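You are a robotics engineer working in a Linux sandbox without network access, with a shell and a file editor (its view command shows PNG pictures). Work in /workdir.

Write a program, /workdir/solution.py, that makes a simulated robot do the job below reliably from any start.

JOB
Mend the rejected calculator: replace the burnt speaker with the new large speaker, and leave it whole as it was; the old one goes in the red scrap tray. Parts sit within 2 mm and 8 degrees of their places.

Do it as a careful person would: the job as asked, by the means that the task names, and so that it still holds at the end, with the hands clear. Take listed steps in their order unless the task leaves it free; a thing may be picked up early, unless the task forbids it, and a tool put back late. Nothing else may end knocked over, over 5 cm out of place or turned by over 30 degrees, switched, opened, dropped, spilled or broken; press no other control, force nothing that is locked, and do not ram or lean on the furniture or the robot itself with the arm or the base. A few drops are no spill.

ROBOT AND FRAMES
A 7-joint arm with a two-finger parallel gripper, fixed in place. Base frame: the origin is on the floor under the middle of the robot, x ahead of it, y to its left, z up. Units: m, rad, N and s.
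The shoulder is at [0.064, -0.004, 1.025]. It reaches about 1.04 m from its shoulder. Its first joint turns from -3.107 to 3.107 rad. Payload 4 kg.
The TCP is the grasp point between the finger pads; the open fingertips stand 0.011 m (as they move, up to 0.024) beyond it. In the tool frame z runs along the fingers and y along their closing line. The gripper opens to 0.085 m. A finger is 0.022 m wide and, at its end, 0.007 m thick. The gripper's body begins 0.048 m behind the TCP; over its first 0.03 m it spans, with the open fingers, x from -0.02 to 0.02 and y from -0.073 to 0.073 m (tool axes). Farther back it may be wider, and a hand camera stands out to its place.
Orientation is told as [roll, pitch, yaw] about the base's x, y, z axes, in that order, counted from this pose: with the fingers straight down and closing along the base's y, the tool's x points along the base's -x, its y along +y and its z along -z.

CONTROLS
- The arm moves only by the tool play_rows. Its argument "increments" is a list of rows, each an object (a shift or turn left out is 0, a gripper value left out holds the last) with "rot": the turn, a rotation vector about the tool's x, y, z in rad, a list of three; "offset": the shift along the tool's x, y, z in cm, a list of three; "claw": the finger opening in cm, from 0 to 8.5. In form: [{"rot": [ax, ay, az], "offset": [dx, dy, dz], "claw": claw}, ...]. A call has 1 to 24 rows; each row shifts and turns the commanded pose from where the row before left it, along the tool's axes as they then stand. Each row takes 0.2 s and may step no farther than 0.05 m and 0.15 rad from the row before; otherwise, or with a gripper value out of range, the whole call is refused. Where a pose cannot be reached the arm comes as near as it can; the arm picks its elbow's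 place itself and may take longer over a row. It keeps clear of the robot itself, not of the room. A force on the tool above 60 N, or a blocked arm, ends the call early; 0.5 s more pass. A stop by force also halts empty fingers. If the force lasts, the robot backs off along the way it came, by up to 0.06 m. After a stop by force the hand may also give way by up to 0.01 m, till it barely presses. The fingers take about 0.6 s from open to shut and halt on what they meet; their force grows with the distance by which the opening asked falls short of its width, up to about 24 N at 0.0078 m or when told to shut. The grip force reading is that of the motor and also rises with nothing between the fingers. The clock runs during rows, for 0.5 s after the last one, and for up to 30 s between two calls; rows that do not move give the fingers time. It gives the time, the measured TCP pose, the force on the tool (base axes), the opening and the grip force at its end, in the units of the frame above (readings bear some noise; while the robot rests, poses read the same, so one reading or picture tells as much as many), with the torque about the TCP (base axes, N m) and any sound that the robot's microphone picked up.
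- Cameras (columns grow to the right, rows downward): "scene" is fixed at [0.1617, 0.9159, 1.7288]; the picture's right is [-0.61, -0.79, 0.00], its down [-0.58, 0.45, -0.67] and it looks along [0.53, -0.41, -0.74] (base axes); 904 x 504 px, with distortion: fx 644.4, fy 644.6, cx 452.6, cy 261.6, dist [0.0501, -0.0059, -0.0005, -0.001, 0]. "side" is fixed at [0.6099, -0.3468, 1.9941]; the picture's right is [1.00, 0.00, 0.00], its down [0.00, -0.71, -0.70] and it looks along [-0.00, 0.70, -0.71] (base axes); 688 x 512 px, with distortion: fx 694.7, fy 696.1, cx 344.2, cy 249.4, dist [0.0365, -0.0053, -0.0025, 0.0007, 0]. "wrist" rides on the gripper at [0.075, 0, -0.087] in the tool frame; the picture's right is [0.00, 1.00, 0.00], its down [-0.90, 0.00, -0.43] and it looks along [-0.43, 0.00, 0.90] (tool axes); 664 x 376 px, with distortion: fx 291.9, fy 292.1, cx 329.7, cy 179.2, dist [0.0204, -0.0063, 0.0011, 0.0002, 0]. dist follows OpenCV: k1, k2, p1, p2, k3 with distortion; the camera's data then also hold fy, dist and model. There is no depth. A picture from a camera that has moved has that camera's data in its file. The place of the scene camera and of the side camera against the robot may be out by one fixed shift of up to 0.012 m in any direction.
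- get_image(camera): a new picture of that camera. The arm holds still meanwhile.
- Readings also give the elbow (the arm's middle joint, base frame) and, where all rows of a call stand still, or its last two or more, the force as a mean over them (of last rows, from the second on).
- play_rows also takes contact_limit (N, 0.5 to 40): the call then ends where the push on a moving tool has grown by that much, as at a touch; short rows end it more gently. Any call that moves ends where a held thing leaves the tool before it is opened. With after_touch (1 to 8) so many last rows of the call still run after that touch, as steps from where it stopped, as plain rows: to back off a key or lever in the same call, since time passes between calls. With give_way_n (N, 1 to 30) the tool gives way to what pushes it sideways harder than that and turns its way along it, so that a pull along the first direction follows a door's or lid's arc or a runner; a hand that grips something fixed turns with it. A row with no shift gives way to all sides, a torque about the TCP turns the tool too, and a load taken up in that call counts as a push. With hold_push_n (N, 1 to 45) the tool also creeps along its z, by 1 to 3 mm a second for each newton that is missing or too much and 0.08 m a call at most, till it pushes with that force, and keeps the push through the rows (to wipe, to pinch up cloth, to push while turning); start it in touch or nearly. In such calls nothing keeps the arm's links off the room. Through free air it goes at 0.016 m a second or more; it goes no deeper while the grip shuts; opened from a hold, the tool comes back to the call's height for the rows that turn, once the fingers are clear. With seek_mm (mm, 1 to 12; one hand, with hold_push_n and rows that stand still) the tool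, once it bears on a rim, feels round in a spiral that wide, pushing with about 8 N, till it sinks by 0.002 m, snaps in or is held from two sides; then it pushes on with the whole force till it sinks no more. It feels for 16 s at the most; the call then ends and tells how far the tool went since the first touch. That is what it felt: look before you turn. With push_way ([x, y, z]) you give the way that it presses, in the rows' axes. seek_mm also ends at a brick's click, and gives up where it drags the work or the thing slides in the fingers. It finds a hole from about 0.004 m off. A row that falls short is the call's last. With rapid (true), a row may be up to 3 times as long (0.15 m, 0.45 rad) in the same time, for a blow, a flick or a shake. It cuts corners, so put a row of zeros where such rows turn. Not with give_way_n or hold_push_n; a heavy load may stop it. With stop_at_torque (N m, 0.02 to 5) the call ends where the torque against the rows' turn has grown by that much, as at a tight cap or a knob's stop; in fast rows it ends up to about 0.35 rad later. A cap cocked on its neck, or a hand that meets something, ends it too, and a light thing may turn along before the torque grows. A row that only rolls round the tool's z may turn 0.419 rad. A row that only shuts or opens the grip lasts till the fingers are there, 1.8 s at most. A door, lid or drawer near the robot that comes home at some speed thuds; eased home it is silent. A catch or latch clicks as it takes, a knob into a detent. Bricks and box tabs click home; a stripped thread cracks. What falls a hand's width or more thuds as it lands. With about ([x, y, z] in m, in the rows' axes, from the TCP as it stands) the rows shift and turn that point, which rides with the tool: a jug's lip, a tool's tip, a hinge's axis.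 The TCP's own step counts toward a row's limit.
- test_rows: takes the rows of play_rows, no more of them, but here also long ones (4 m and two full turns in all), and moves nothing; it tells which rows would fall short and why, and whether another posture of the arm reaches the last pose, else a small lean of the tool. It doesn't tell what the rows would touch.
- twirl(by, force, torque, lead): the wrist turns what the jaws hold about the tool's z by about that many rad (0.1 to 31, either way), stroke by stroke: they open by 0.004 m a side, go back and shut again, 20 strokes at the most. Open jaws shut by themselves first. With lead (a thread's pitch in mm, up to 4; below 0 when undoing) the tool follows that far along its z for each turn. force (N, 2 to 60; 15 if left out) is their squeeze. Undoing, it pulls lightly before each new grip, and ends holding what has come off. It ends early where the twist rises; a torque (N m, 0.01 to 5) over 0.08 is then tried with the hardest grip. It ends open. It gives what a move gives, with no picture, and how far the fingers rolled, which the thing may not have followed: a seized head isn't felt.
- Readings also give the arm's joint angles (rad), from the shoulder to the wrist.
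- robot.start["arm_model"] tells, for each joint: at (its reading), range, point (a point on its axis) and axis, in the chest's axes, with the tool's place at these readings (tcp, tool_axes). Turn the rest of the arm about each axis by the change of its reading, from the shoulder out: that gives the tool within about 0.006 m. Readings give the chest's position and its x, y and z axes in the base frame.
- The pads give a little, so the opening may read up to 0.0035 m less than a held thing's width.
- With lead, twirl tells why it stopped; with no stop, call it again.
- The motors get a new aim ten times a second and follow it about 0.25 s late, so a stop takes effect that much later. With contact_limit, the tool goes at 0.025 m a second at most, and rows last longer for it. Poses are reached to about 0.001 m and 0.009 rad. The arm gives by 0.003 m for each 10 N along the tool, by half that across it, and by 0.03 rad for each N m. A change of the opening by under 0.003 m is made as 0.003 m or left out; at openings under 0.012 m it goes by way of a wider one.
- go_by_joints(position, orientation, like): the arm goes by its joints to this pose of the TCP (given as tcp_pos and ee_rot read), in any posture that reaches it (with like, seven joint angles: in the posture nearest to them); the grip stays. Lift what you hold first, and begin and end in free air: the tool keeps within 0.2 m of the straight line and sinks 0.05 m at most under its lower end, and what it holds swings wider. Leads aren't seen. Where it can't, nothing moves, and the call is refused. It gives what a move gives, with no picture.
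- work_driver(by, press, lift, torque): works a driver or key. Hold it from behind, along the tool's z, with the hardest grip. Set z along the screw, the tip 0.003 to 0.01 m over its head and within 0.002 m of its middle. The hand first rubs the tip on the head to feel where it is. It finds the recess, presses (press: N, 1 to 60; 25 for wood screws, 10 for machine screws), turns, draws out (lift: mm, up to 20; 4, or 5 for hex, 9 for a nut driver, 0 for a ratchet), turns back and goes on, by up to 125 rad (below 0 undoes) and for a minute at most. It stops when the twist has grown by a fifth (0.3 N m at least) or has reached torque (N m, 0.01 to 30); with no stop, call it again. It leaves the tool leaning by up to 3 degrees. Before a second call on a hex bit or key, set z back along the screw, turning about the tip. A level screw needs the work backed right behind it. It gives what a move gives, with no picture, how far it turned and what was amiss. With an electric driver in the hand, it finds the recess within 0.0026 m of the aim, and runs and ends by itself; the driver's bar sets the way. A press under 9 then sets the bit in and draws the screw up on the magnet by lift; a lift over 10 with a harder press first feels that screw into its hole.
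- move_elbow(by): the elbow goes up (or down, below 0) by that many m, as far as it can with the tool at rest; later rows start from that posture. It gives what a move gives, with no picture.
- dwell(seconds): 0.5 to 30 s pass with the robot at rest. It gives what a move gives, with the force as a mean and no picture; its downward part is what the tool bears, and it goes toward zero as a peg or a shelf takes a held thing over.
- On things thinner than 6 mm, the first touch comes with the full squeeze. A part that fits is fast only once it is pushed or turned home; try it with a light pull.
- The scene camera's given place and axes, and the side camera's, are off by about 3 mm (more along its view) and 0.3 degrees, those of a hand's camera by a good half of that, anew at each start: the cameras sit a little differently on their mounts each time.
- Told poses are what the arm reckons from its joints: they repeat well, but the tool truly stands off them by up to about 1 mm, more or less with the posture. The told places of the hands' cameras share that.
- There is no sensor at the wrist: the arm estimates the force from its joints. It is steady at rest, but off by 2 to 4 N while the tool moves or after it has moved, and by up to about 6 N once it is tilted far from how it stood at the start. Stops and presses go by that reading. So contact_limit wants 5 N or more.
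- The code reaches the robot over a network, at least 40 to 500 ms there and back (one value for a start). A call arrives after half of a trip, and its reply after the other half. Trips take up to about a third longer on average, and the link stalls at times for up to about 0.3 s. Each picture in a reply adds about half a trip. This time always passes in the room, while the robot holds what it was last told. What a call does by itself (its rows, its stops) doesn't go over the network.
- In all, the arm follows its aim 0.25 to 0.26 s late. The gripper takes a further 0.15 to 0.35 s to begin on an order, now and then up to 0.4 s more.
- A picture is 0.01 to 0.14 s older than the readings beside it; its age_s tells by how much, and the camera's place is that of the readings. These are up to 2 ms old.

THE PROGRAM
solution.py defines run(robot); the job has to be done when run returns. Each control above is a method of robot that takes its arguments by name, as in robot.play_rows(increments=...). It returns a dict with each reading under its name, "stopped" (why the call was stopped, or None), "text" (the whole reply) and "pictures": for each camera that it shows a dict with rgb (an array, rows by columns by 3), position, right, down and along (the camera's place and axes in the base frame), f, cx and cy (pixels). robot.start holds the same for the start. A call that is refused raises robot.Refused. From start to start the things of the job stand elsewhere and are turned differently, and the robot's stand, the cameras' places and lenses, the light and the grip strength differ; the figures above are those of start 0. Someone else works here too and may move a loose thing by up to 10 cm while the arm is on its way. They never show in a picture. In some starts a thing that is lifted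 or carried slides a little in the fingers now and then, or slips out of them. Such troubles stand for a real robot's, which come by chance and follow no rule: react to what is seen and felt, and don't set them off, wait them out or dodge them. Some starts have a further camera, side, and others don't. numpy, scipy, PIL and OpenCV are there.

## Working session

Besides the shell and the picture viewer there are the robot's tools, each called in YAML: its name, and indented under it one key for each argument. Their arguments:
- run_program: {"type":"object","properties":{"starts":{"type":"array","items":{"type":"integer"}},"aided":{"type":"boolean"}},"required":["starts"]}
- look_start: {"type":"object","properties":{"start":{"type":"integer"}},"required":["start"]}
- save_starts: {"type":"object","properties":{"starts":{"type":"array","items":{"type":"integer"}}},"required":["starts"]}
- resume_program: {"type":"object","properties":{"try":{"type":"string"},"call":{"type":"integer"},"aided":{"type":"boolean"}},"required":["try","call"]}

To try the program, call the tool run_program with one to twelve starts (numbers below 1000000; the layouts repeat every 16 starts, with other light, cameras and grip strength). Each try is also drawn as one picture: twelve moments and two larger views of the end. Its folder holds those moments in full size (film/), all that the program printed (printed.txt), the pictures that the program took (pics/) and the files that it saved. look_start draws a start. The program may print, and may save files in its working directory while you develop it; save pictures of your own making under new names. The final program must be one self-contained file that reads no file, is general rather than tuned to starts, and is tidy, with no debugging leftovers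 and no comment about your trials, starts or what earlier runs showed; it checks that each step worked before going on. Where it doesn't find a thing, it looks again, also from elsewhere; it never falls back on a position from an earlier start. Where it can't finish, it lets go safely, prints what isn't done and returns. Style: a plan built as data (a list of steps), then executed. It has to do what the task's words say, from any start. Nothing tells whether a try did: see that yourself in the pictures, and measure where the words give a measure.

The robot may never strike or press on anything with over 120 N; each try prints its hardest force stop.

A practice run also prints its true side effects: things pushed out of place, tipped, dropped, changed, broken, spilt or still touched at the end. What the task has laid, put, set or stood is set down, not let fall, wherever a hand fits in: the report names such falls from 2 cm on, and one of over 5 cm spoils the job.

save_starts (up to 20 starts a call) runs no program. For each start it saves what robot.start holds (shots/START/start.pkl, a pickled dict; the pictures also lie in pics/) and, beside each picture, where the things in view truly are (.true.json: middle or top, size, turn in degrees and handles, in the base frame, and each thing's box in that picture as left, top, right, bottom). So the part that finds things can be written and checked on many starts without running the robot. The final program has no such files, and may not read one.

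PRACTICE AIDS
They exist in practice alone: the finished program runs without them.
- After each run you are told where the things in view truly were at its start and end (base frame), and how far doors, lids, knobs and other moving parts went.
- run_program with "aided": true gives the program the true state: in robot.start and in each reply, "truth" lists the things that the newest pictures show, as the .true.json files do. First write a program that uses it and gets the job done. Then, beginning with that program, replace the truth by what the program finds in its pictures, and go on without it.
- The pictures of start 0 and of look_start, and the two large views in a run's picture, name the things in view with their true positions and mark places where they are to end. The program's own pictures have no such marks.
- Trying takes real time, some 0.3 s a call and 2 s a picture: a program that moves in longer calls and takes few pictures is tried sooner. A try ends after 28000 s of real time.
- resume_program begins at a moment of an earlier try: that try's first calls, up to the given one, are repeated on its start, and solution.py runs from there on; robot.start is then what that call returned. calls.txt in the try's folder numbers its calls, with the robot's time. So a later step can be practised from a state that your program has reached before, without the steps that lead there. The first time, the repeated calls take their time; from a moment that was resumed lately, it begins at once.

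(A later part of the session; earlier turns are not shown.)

View /workdir/pics/m1.png

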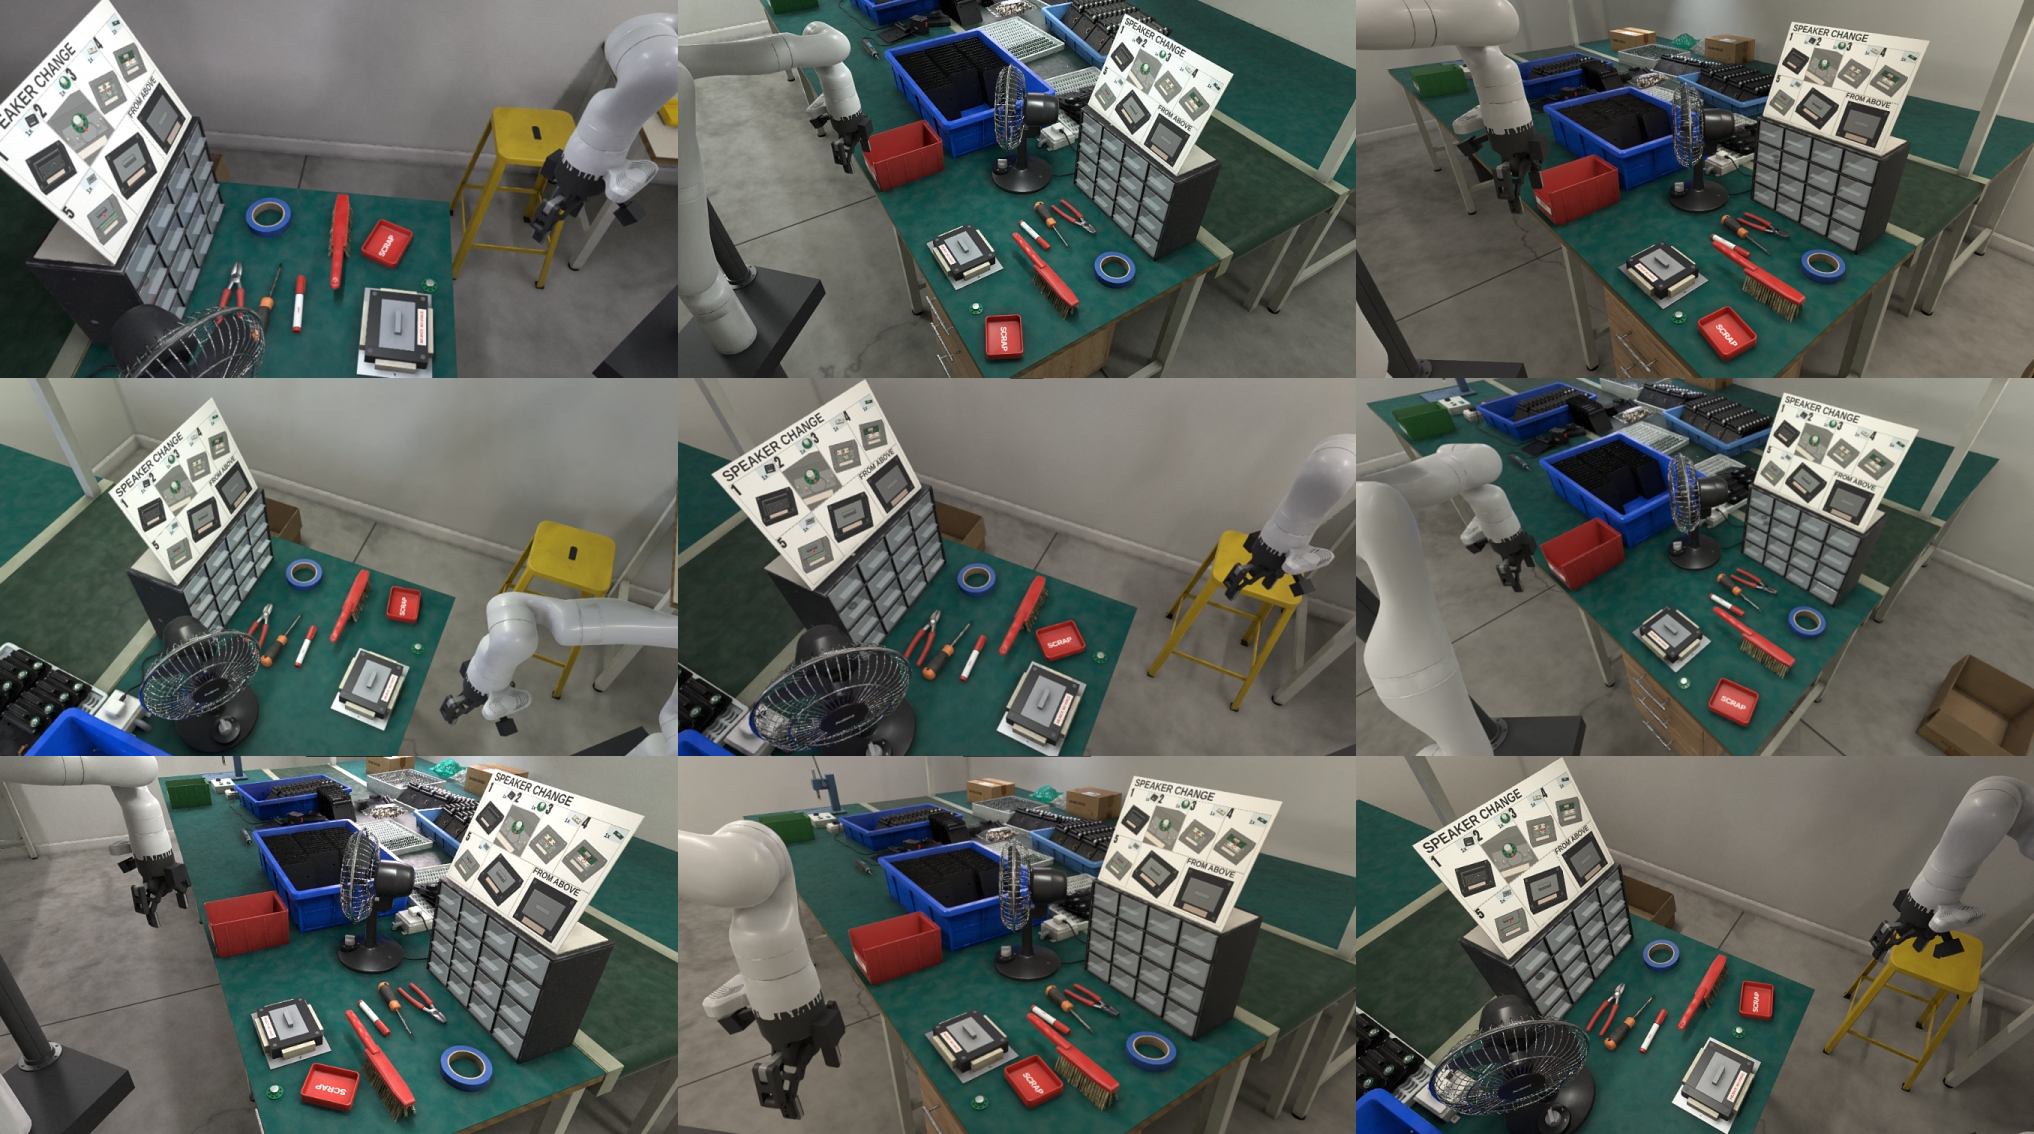

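View /workdir/pics/m2.png

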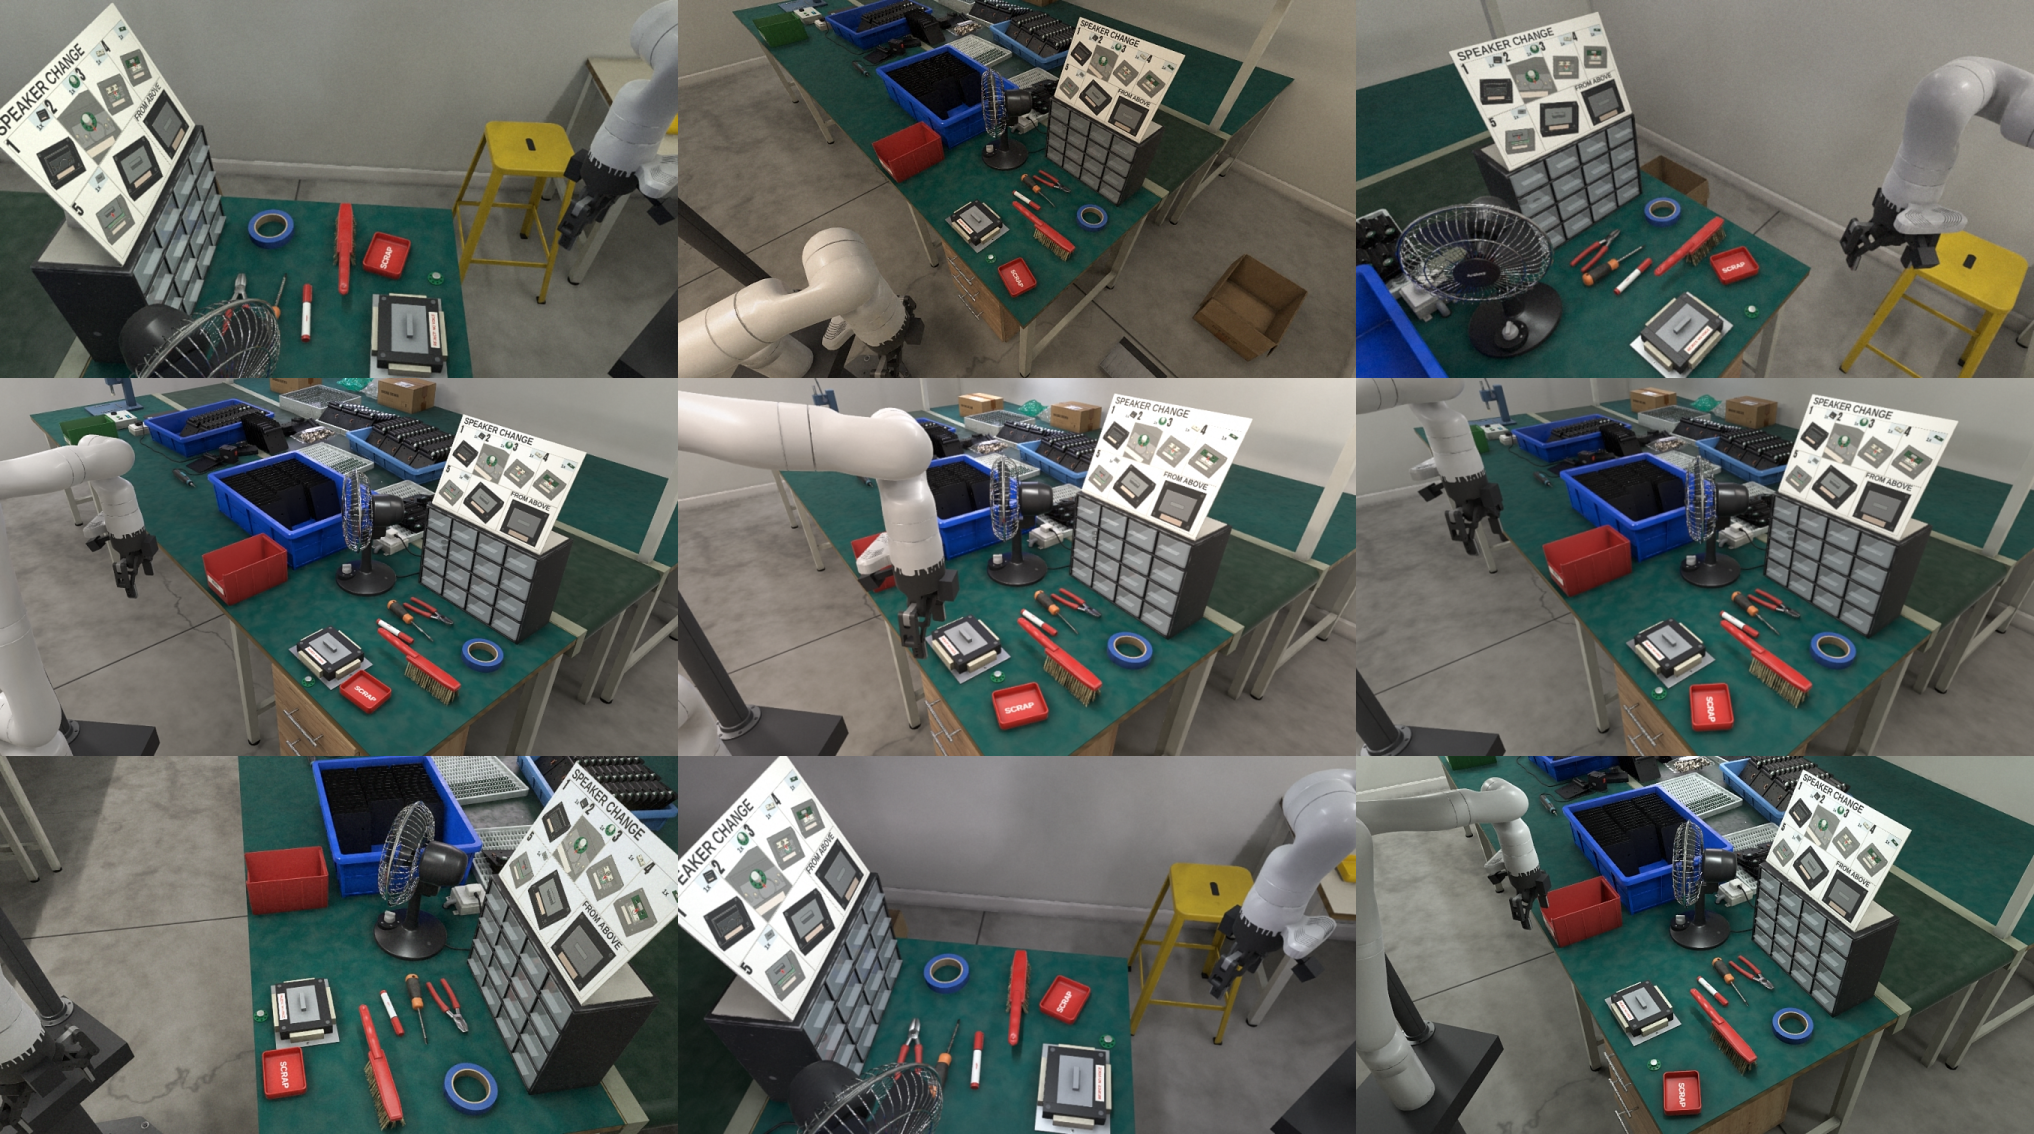

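View /workdir/pics/z.png

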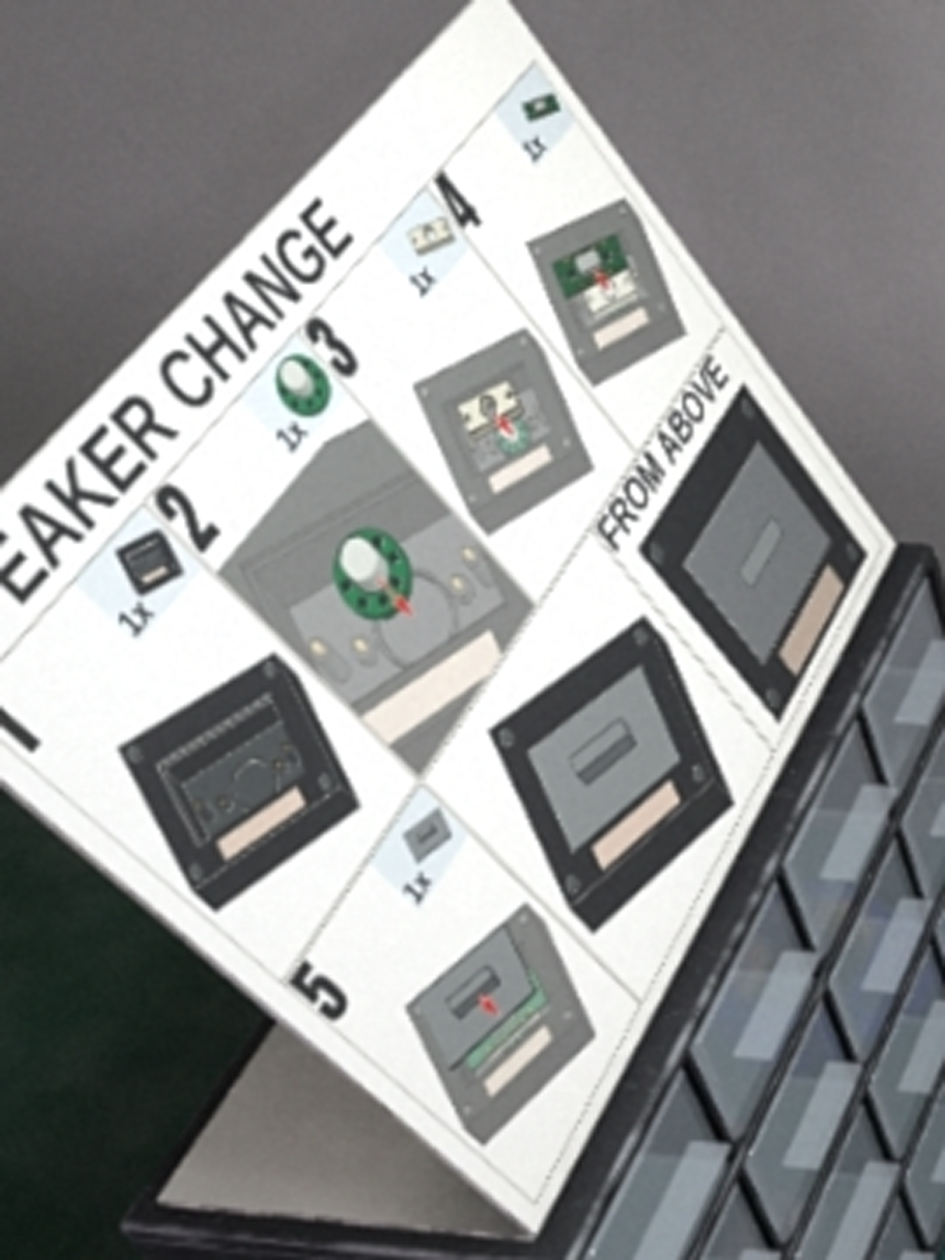

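```bash
mkdir -p /workdir/dev; cd /workdir; cat > dev/xlib.py <<'EOF'
import numpy as np, cv2, pickle, math
from scipy.spatial.transform import Rotation as Rot
R0=np.diag([-1.,1,-1])
def rmat(rpy): return Rot.from_euler('xyz',rpy).as_matrix()@R0
class X:
    def __init__(s,robot):
        s.r=robot; s.last=robot.start; s.n=0
        s.p=np.array(s.last['tcp_pos']); s.R=rmat(s.last['ee_rot'])
    def sync(s):
        s.p=np.array(s.last['tcp_pos']); s.R=rmat(s.last['ee_rot'])
    def go(s,p,rpy=None,claw=None,step=0.04,hold=0,**kw):
        p=np.array(p,float); R=s.R if rpy is None else rmat(rpy)
        rv=Rot.from_matrix(s.R.T@R).as_rotvec()
        n=max(1,int(np.ceil(max(np.linalg.norm(p-s.p)/step,np.linalg.norm(rv)/0.12))))
        rows=[];Rc=s.R;d=(p-s.p)/n
        for i in range(n):
            row={'rot':list(rv/n),'offset':list(Rc.T@d*100)}
            if claw is not None: row['claw']=claw*100
            rows.append(row); Rc=Rc@Rot.from_rotvec(rv/n).as_matrix()
        rows+=[{'offset':[0,0,0]}]*hold
        for i in range(0,len(rows),24):
            s.last=s.r.play_rows(increments=rows[i:i+24],**kw)
            if s.last['stopped']: break
        s.p,s.R=p,R
        L=s.last
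        print('go',p.round(4),'->',L['tcp_pos'],L['ee_rot'],'F',L['contact_force'],'op',L['opening'],L['grasp_force'],L['stopped'],'t',L['t'],L.get('sound'))
        if s.last['stopped']: s.sync()
        return s.last
    def claw(s,w):
        s.last=s.r.play_rows(increments=[{'claw':w*100}])
        L=s.last
        print('claw',w,'->',L['tcp_pos'],'F',L['contact_force'],'op',L['opening'],L['grasp_force'],L['stopped'],'t',L['t'])
        return L
    def pic(s,name,cam='wrist'):
        r=s.r.get_image(camera=cam)
        pickle.dump({k:v for k,v in r.items()},open(name+'.pkl','wb'))
        return r
EOF
cat > dev/e1.py <<'EOF'
def run(robot):
    x=X(robot)
    print(robot.start.keys())
    T={t['name']:t for t in robot.start['truth']}
    c=np.array(T['service hatch']['centre'])
    a=np.radians(45)
    fw=np.array([np.cos(a),np.sin(a),0])
    x.go(c+[0,0,0.25],[0,0,a])
    print(x.last['text'], x.last.keys(), x.last['pictures'].keys())
    r=x.pic('a'); print(r['text'],r.keys())
    x.go(c+[0,0,0.12],[0,0,a]); x.pic('b')
    x.go(c+[0,0,0.05],[0,0,a]); x.pic('c')
    x.go(c+[0,0,0.12],[0,0,a])
    s=np.array(T['large speaker']['centre'])
    x.go(s+[0,0,0.12],[0,0,a]); x.go(s+[0,0,0.035],[0,0,a]); x.pic('d')
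    x.go(s+[0,0,0.3],[0,0,a])
    x.go(c+[0,0,0.33]+fw*0.12,[0,-1.0,a]); x.pic('e')
    x.go(c+[0,0,0.35]+fw*0.22,[0,-1.0,a]); x.pic('f')
    x.pic('g','side')
EOF
cat dev/xlib.py dev/e1.py > solution.py
```

```text
(no output)
```

run_program:
  starts: [0]
  aided: true

```text
start 0: the program ran to its end; ended at 18 s after 16 calls; force stops 0; side effects: none; picture: runs/002_start0/film.png
truly, at the start (base frame, m): large speaker middle [0.501, 0.382, 0.767], turned -126.0 degrees; service hatch middle [0.463, 0.52, 0.804], turned -45.0 degrees; red scrap tray top [0.643, 0.385, 0.764], turned -67.0 degrees; rejected calculator middle [0.463, 0.52, 0.783], turned -45.0 degrees; scrap tray middle [0.643, 0.385, 0.772], turned -67.0 degrees
truly, at the end (base frame, m): large speaker middle [0.501, 0.382, 0.767], turned -126.0 degrees; service hatch middle [0.463, 0.52, 0.804], turned -45.0 degrees; red scrap tray top [0.643, 0.385, 0.764], turned -67.0 degrees; desk fan vanes middle [0.501, 0.913, 1.025], turned to 0.0 degrees (shut 0.0, open 180.0); repair leaflet middle [0.916, 0.832, 1.189], turned -45.0 degrees; top second small parts cabinet drawer middle [0.877, 0.862, 1.008], slid to 0.0 (shut 0.0, open 0.125); top left small parts cabinet drawer middle [0.809, 0.93, 1.008], slid to 0.0 (shut 0.0, open 0.125); small speaker middle [0.792, 0.893, 0.92], turned -45.0 degrees; top third small parts cabinet drawer middle [0.946, 0.793, 1.008], slid to 0.0 (shut 0.0, open 0.125); marker pen middle [0.643, 0.644, 0.769], turned -39.0 degrees; desk fan middle [0.542, 0.92, 0.959], turned -80.0 degrees; cross screwdriver middle [0.693, 0.693, 0.775], turned -49.0 degrees; second second small parts cabinet drawer middle [0.877, 0.862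, 0.935], slid to 0.0 (shut 0.0, open 0.125); second left small parts cabinet drawer middle [0.809, 0.93, 0.935], slid to 0.0 (shut 0.0, open 0.125); small speaker middle [0.79, 0.932, 0.92], turned -5.0 degrees; hand brush middle [0.7, 0.488, 0.799], turned -42.0 degrees
truly, parts that move: desk fan vanes turns from 0 (shut) to 180 (open) degrees: 0 at the start, 0 to 0 on the way, 0 at the end; desk fan speed dial turns from 0 (shut) to 120 (open) degrees: 0 at the start, 0 to 0 on the way, 0 at the end; top drawer unit drawer slides from 0 (shut) to 455 (open) mm: 0 at the start, 0 to 0 on the way, 0 at the end; top second small parts cabinet drawer slides from 0 (shut) to 125 (open) mm: 0 at the start, 0 to 0 on the way, 0 at the end; top left small parts cabinet drawer slides from 0 (shut) to 125 (open) mm: 0 at the start, 0 to 0 on the way, 0 at the end; top third small parts cabinet drawer slides from 0 (shut) to 125 (open) mm: 0 at the start, 0 to 0 on the way, 0 at the end; second second small parts cabinet drawer slides from 0 (shut) to 125 (open) mm: 0 at the start, 0 to 0 on the way, 0 at the end; second left small parts cabinet drawer slides from 0 (shut) to 125 (open) mm: 0 at the start, 0 to 0 on the way, 0 at the end
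dict_keys(['stopped', 'text', 't', 'tcp_pos', 'ee_rot', 'contact_force', 'moment', 'opening', 'grasp_force', 'joint angles', 'elbow', 'chest position', 'chest axes', 'truth', 'pictures', 'arm_model'])
go [0.463 0.52  1.054] -> [0.4602, 0.5141, 1.0543] [0.002, -0.002, 0.77] F [-0.7, 0.3, 2.0] op 0.0851 0.0 None t 2.3 None
t: 2.3
tcp_pos: [0.4602, 0.5141, 1.0543]
ee_rot: [0.002, -0.002, 0.77]
contact_force: [-0.7, 0.3, 2.0]
moment: [0.0, -0.21, -0.13]
opening: 0.0851
grasp_force: 0.0
joint angles: [0.899, 1.054, -0.18, 0.094, 0.169, 1.993, 2.995]
elbow: [0.292, 0.2829, 1.234]
out of reach, approached as far as the arm can: row 7 (row 7: joint 4, 6 at its end (1 is at the shoulder); short by 0.006 m and 0.017 rad)
joints allow a turn about the tool's z of: [5.934, 0.0]
chest position: [-0.0003, -0.0, 1.0247]
chest axes: [[1.0, 0.0, 0.0], [0.0, 1.0, 0.0], [0.0, 0.0, 1.0]] dict_keys(['stopped', 'text', 't', 'tcp_pos', 'ee_rot', 'contact_force', 'moment', 'opening', 'grasp_force', 'joint angles', 'elbow', 'out of reach, approached as far as the arm can', "joints allow a turn about the tool's z of", 'chest position', 'chest axes', 'truth', 'pictures']) dict_keys([])
taken dict_keys(['stopped', 'text', 'taken', 'truth', 'pictures'])
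go [0.463 0.52  0.924] -> [0.4603, 0.5145, 0.9259] [0.0, -0.003, 0.77] F [0.7, -1.2, 1.8] op 0.0851 0.5 None t 4.2 None
go [0.463 0.52  0.854] -> [0.4601, 0.5144, 0.854] [0.002, 0.0, 0.768] F [0.6, -0.9, 1.2] op 0.0851 0.1 None t 5.3 None
go [0.463 0.52  0.924] -> [0.4601, 0.5147, 0.9253] [0.001, -0.002, 0.77] F [-0.7, -1.2, 0.2] op 0.0851 0.0 None t 6.5 None
go [0.501 0.382 0.887] -> [0.4958, 0.3765, 0.8868] [0.0, 0.0, 0.77] F [-0.1, -1.5, 0.5] op 0.0851 0.2 None t 8.7 None
go [0.501 0.382 0.802] -> [0.4959, 0.3761, 0.8033] [0.001, -0.002, 0.77] F [-0.7, -0.9, -0.5] op 0.0851 0.1 None t 10.6 None
go [0.501 0.382 1.067] -> [0.4955, 0.376, 1.067] [0.0, 0.0, 0.77] F [-0.2, -1.0, 1.0] op 0.0851 0.1 None t 13.5 None
go [0.5479 0.6049 1.134 ] -> [0.5465, 0.5975, 1.1344] [-0.003, -0.997, 0.766] F [-0.4, -2.0, -0.7] op 0.0851 0.1 None t 15.9 None
go [0.6186 0.6756 1.154 ] -> [0.619, 0.6672, 1.1558] [-0.005, -1.0, 0.768] F [-0.3, -2.4, 0.0] op 0.0851 0.0 None t 18.0 None
```

```bash
cd /workdir; ls runs/002_start0 runs/002_start0/pics; cat runs/002_start0/calls.txt | cut -c1-200
```

```text
runs/002_start0:
a.pkl
b.pkl
c.pkl
calls.txt
d.pkl
e.pkl
f.pkl
film
film.png
g.pkl
pics
printed.txt
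solution.py

runs/002_start0/pics:
000_scene.json
000_scene.png
000_side.json
000_side.png
000_wrist.json
000_wrist.png
002_wrist.json
002_wrist.png
004_wrist.json
004_wrist.png
007_wrist.json
007_wrist.png
012_wrist.json
012_wrist.png
016_wrist.json
016_wrist.png
018_wrist.json
018_wrist.png
019_side.json
019_side.png
1 2.3 s play_rows
2 2.4 s get_image
3 4.2 s play_rows
4 4.3 s get_image
5 5.3 s play_rows
6 5.5 s get_image
7 6.5 s play_rows
8 8.7 s play_rows
9 10.6 s play_rows
10 10.7 s get_image
11 13.5 s play_rows
12 15.9 s play_rows
13 16.0 s get_image
14 18.0 s play_rows
15 18.1 s get_image
16 18.3 s get_image
```

View /workdir/runs/002_start0/film.png

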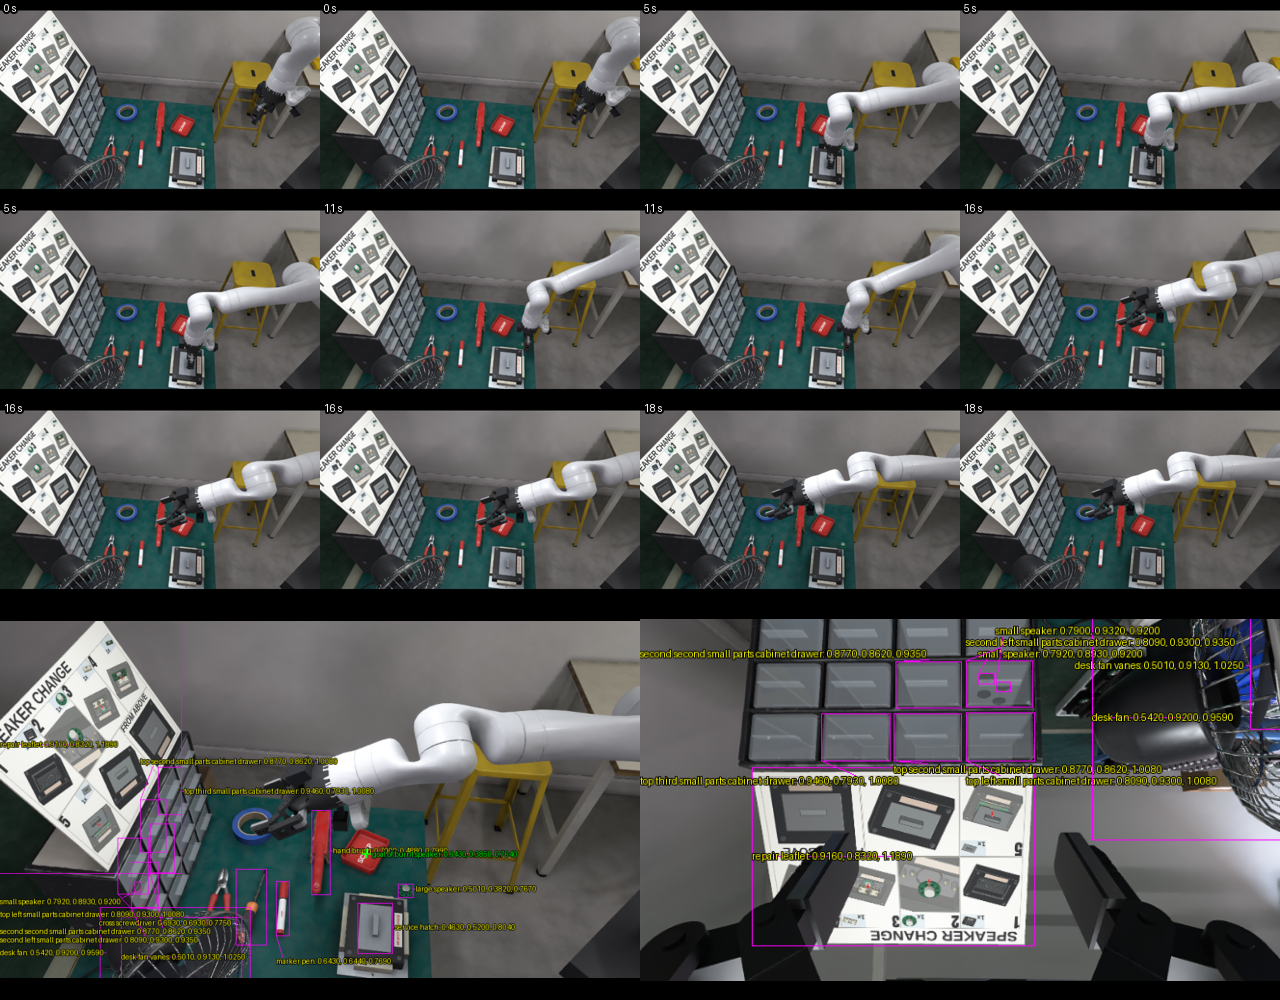

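```bash
cd /workdir; python3 -c "
import cv2,numpy as np
d='runs/002_start0/pics/'
a=[cv2.resize(cv2.imread(d+f'{n}_wrist.png'),None,fx=1.5,fy=1.5,interpolation=cv2.INTER_CUBIC) for n in ['002','004','007','012']]
cv2.imwrite('pics/z.png',np.vstack([np.hstack(a[:2]),np.hstack(a[2:])]))
b=cv2.imread(d+'018_wrist.png')[::-1,::-1]
cv2.imwrite('pics/z2.png',cv2.resize(b[20:240,240:560],None,fx=4,fy=4,interpolation=cv2.INTER_CUBIC))
"
```

```text
(no output)
```

View /workdir/pics/z.png

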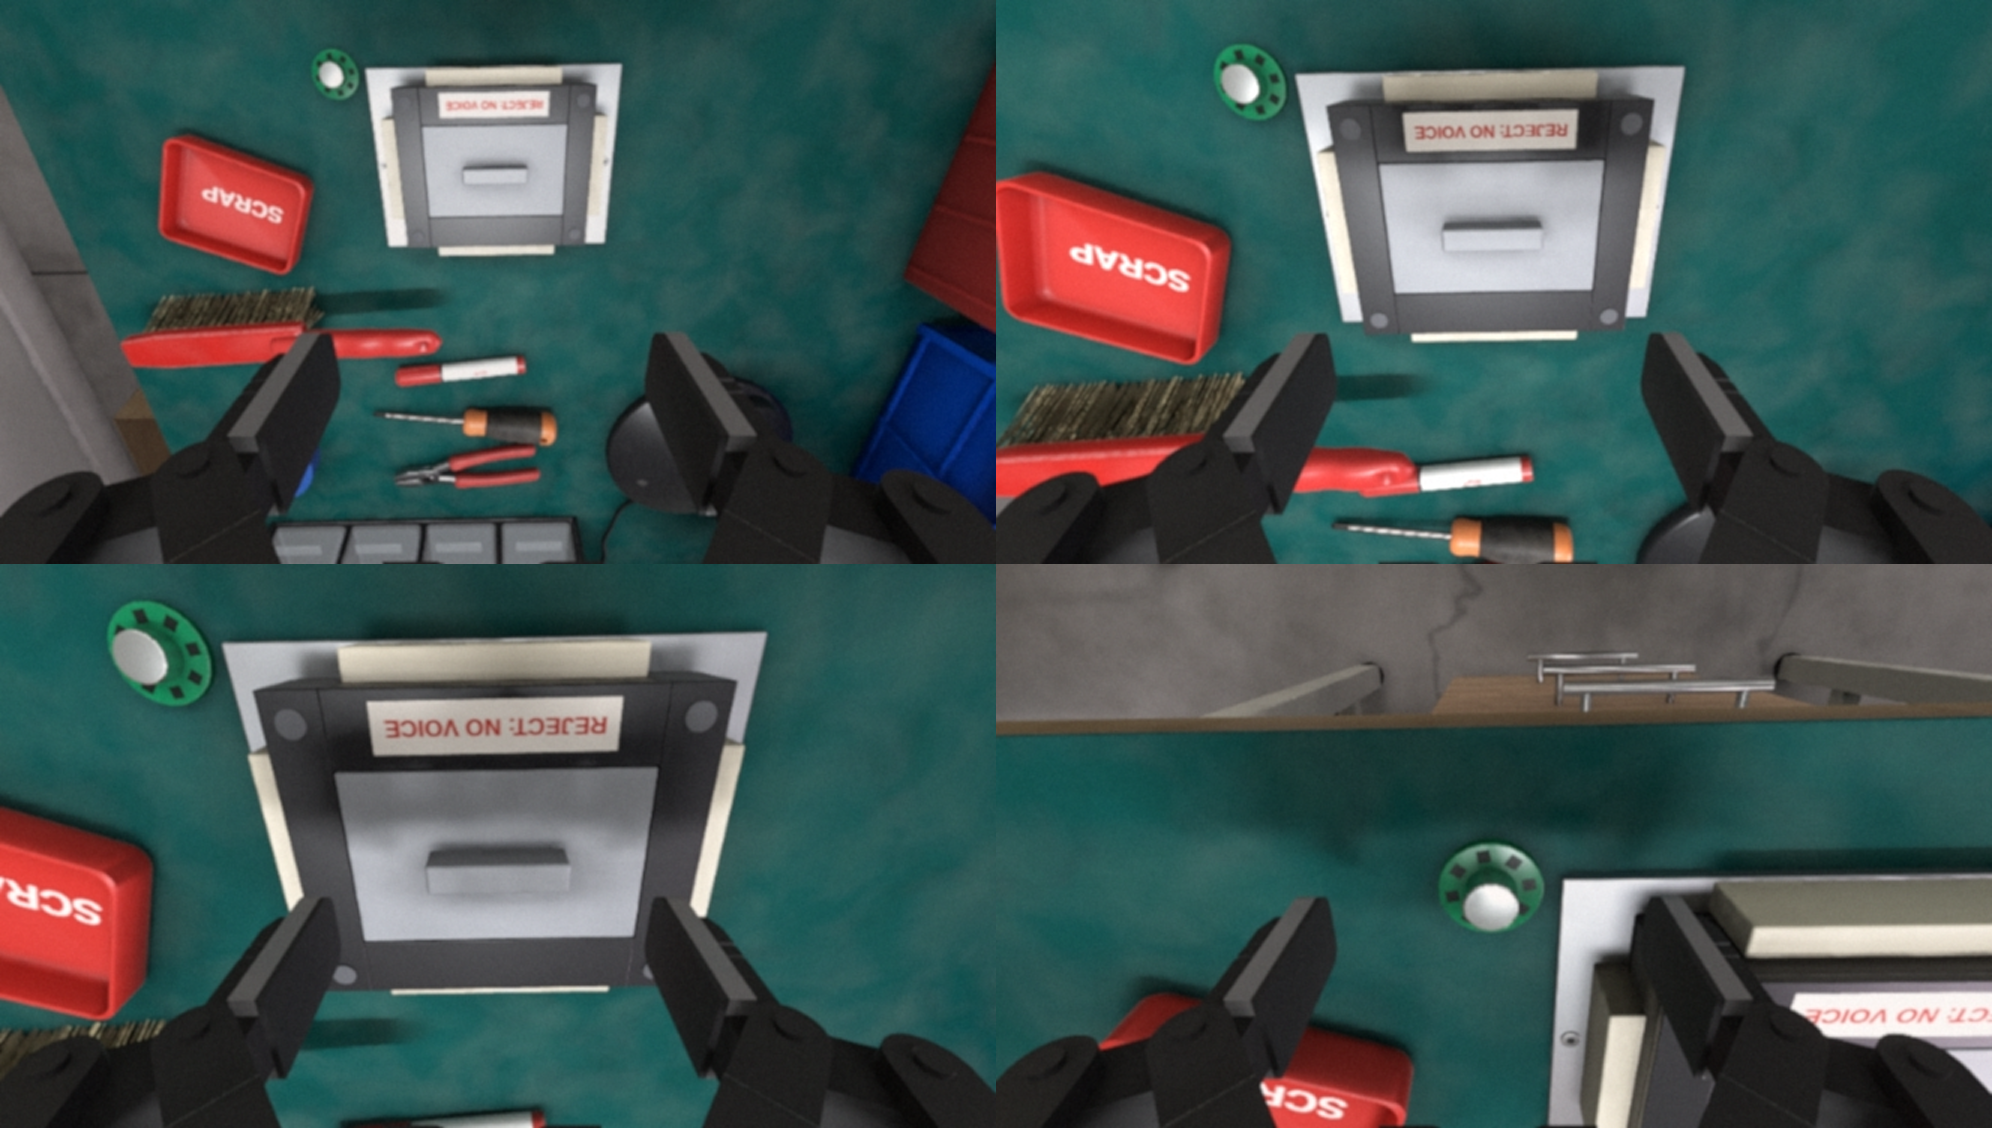

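View /workdir/pics/z2.png

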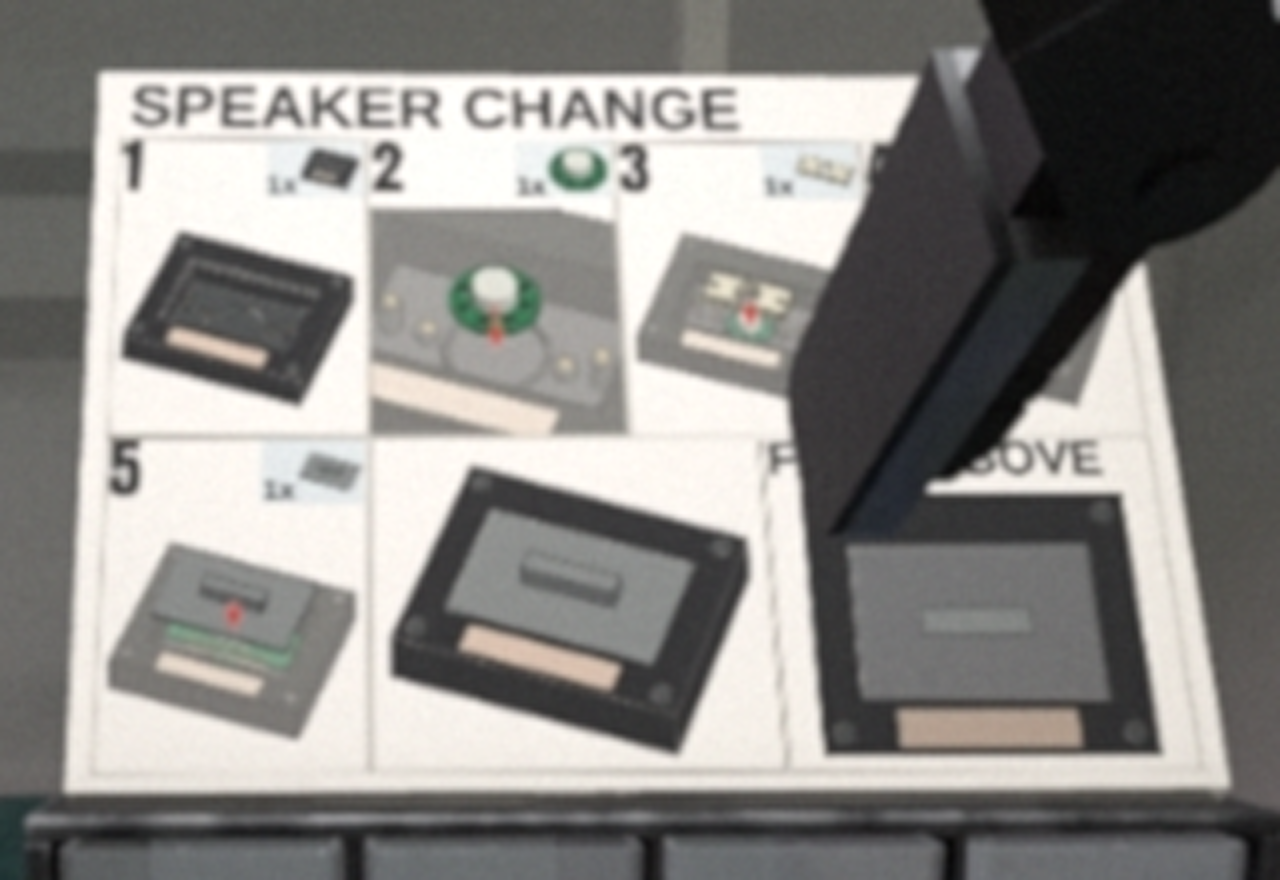

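```bash
cd /workdir; cat > dev/e2.py <<'EOF'
def run(robot):
    x=X(robot)
    T={t['name']:t for t in robot.start['truth']}
    c=np.array(T['service hatch']['centre']); c[2]=0
    a=np.radians(-45)
    u=np.array([np.cos(a),np.sin(a),0]); v=np.array([-np.sin(a),np.cos(a),0]); z=np.array([0,0,1.])
    def P(uu,vv,zz): return c+uu*u+vv*v+zz*z
    def pic(n):
        r=x.pic(n); print(n,[t for t in r['truth'] if np.linalg.norm(np.array(t.get('centre',t.get('top')))[:2]-c[:2])<0.25 and t['name'] not in ('marker pen','hand brush','scrap tray','red scrap tray')])
    x.go(P(0,0,0.95),[0,0,a]); pic('a')
    for i in range(3): x.go(P(0,0,0.95))
    x.go(P(0,0,0.86),claw=0.04); pic('b')
    x.go(P(0,0,0.84),claw=0.03); pic('c')
    x.go(P(0,0,0.826),step=0.005,contact_limit=8)
    x.claw(0.0); pic('d')
    x.go(P(0,0,0.80),step=0.005,contact_limit=5); print(x.last['text'])
    x.go(P(0,0,0.85)); x.claw(0.03)
    x.go(P(0,0,0.8245),step=0.01)
    x.claw(0.0); pic('e')
    x.go(P(0,0,0.835),step=0.003); print(x.last['text'])
    x.go(P(0,0,0.88),step=0.02); pic('f')
    x.go(P(-0.17,-0.05,0.88)); pic('g')
    x.go(P(-0.17,-0.05,0.80));
    x.go(P(-0.17,-0.05,0.77),step=0.005,contact_limit=5); print(x.last['text'])
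    x.claw(0.03); pic('h')
    x.go(P(-0.17,-0.05,0.86)); pic('i')
    x.go(P(0,0,0.86),claw=0.085); pic('j')
    x.go(P(0,0,0.83)); pic('k')
    x.go(P(0,0,0.84),[0,0,a-np.pi/2]); pic('l')
    x.go(P(0,0,0.84),[0,0,a]);
EOF
cat dev/xlib.py dev/e2.py > solution.py
```

```text
(no output)
```

run_program:
  starts: [0]
  aided: true

```text
start 0: the program ran to its end; ended at 36 s after 36 calls; force stops 0; side effects: rp case was pushed out of place; picture: runs/003_start0/film.png
truly, at the start (base frame, m): large speaker middle [0.501, 0.382, 0.767], turned -126.0 degrees; service hatch middle [0.463, 0.52, 0.804], turned -45.0 degrees; red scrap tray top [0.643, 0.385, 0.764], turned -67.0 degrees; rejected calculator middle [0.463, 0.52, 0.783], turned -45.0 degrees; scrap tray middle [0.643, 0.385, 0.772], turned -67.0 degrees
truly, at the end (base frame, m): large speaker middle [0.501, 0.382, 0.767], turned -126.0 degrees; service hatch middle [0.308, 0.608, 0.802], turned -45.0 degrees; red scrap tray top [0.643, 0.385, 0.764], turned -67.0 degrees; rejected calculator middle [0.309, 0.607, 0.78], turned -45.0 degrees; marker pen middle [0.643, 0.644, 0.769], turned -39.0 degrees; scrap tray middle [0.643, 0.385, 0.772], turned -67.0 degrees; hand brush middle [0.7, 0.488, 0.799], turned -42.0 degrees; cross screwdriver middle [0.693, 0.693, 0.775], turned -49.0 degrees; pliers middle [0.745, 0.743, 0.768], turned -37.0 degrees; top drawer unit drawer middle [0.546, 0.631, 0.503], slid to 0.0 (shut 0.0, open 0.455); desk fan speed dial middle [0.473, 0.908, 0.807], turned to 0.0 degrees (shut 0.0, open 120.0); desk fan middle [0.542, 0.92, 0.959], turned -80.0 degrees; masking tape middle [0.891, 0.566, 0.772], turned -45.0 degrees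; desk fan vanes middle [0.501, 0.913, 1.025], turned to 0.0 degrees (shut 0.0, open 180.0)
truly, parts that move: desk fan vanes turns from 0 (shut) to 180 (open) degrees: 0 at the start, 0 to 0 on the way, 0 at the end; desk fan speed dial turns from 0 (shut) to 120 (open) degrees: 0 at the start, 0 to 0 on the way, 0 at the end; top drawer unit drawer slides from 0 (shut) to 455 (open) mm: 0 at the start, 0 to 0 on the way, 0 at the end
0.376, 0.461, 0.516]], 'moves': 'slides', 'axis': [-0.71, -0.71, 0.0], 'now': 0.0, 'shut_open': [0.0, 0.455]}]
go [0.463 0.52  0.86 ] -> [0.4627, 0.52, 0.8596] [0.005, 0.0, -0.78] F [-0.9, -0.8, 2.1] op 0.0851 0.2 None t 28.1 None
j [{'name': 'large speaker', 'centre': [0.501, 0.382, 0.767], 'size': [0.036, 0.036, 0.014], 'yaw': -126.0, 'tilt': 0, 'foot_top_z': [0.76, 0.774]}, {'name': 'service hatch', 'centre': [0.308, 0.608, 0.802], 'size': [0.109, 0.071, 0.016], 'yaw': -45.0, 'tilt': 2, 'foot_top_z': [0.792, 0.812]}, {'name': 'rejected calculator', 'centre': [0.309, 0.607, 0.78], 'size': [0.15, 0.125, 0.035], 'yaw': -45.0, 'tilt': 2, 'foot_top_z': [0.76, 0.8]}, {'name': 'top drawer unit drawer', 'centre': [0.546, 0.631, 0.503], 'handles': [[0.376, 0.461, 0.516]], 'moves': 'slides', 'axis': [-0.71, -0.71, 0.0], 'now': 0.0, 'shut_open': [0.0, 0.455]}]
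go [0.463 0.52  0.83 ] -> [0.4624, 0.5201, 0.8292] [0.005, -0.004, -0.78] F [0.2, -0.8, 1.6] op 0.0851 0.0 None t 29.2 None
k [{'name': 'large speaker', 'centre': [0.501, 0.382, 0.767], 'size': [0.036, 0.036, 0.014], 'yaw': -126.0, 'tilt': 0, 'foot_top_z': [0.76, 0.774]}, {'name': 'service hatch', 'centre': [0.308, 0.608, 0.802], 'size': [0.109, 0.071, 0.016], 'yaw': -45.0, 'tilt': 2, 'foot_top_z': [0.792, 0.812]}, {'name': 'rejected calculator', 'centre': [0.309, 0.607, 0.78], 'size': [0.15, 0.125, 0.035], 'yaw': -45.0, 'tilt': 2, 'foot_top_z': [0.76, 0.8]}, {'name': 'top drawer unit drawer', 'centre': [0.546, 0.631, 0.503], 'handles': [[0.376, 0.461, 0.516]], 'moves': 'slides', 'axis': [-0.71, -0.71, 0.0], 'now': 0.0, 'shut_open': [0.0, 0.455]}]
go [0.463 0.52  0.84 ] -> [0.463, 0.5198, 0.8394] [0.0, 0.0, -2.356] F [0.1, 0.2, 0.1] op 0.0851 0.0 None t 32.8 None
l [{'name': 'large speaker', 'centre': [0.501, 0.382, 0.767], 'size': [0.036, 0.036, 0.014], 'yaw': -126.0, 'tilt': 0, 'foot_top_z': [0.76, 0.774]}, {'name': 'service hatch', 'centre': [0.308, 0.608, 0.802], 'size': [0.109, 0.071, 0.016], 'yaw': -45.0, 'tilt': 2, 'foot_top_z': [0.792, 0.812]}, {'name': 'rejected calculator', 'centre': [0.309, 0.607, 0.78], 'size': [0.15, 0.125, 0.035], 'yaw': -45.0, 'tilt': 2, 'foot_top_z': [0.76, 0.8]}, {'name': 'top drawer unit drawer', 'centre': [0.546, 0.631, 0.503], 'handles': [[0.376, 0.461, 0.516]], 'moves': 'slides', 'axis': [-0.71, -0.71, 0.0], 'now': 0.0, 'shut_open': [0.0, 0.455]}]
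go [0.463 0.52  0.84 ] -> [0.4632, 0.5198, 0.8395] [0.003, 0.002, -0.783] F [-2.0, -0.3, 1.1] op 0.0851 0.0 None t 36.4 None
```

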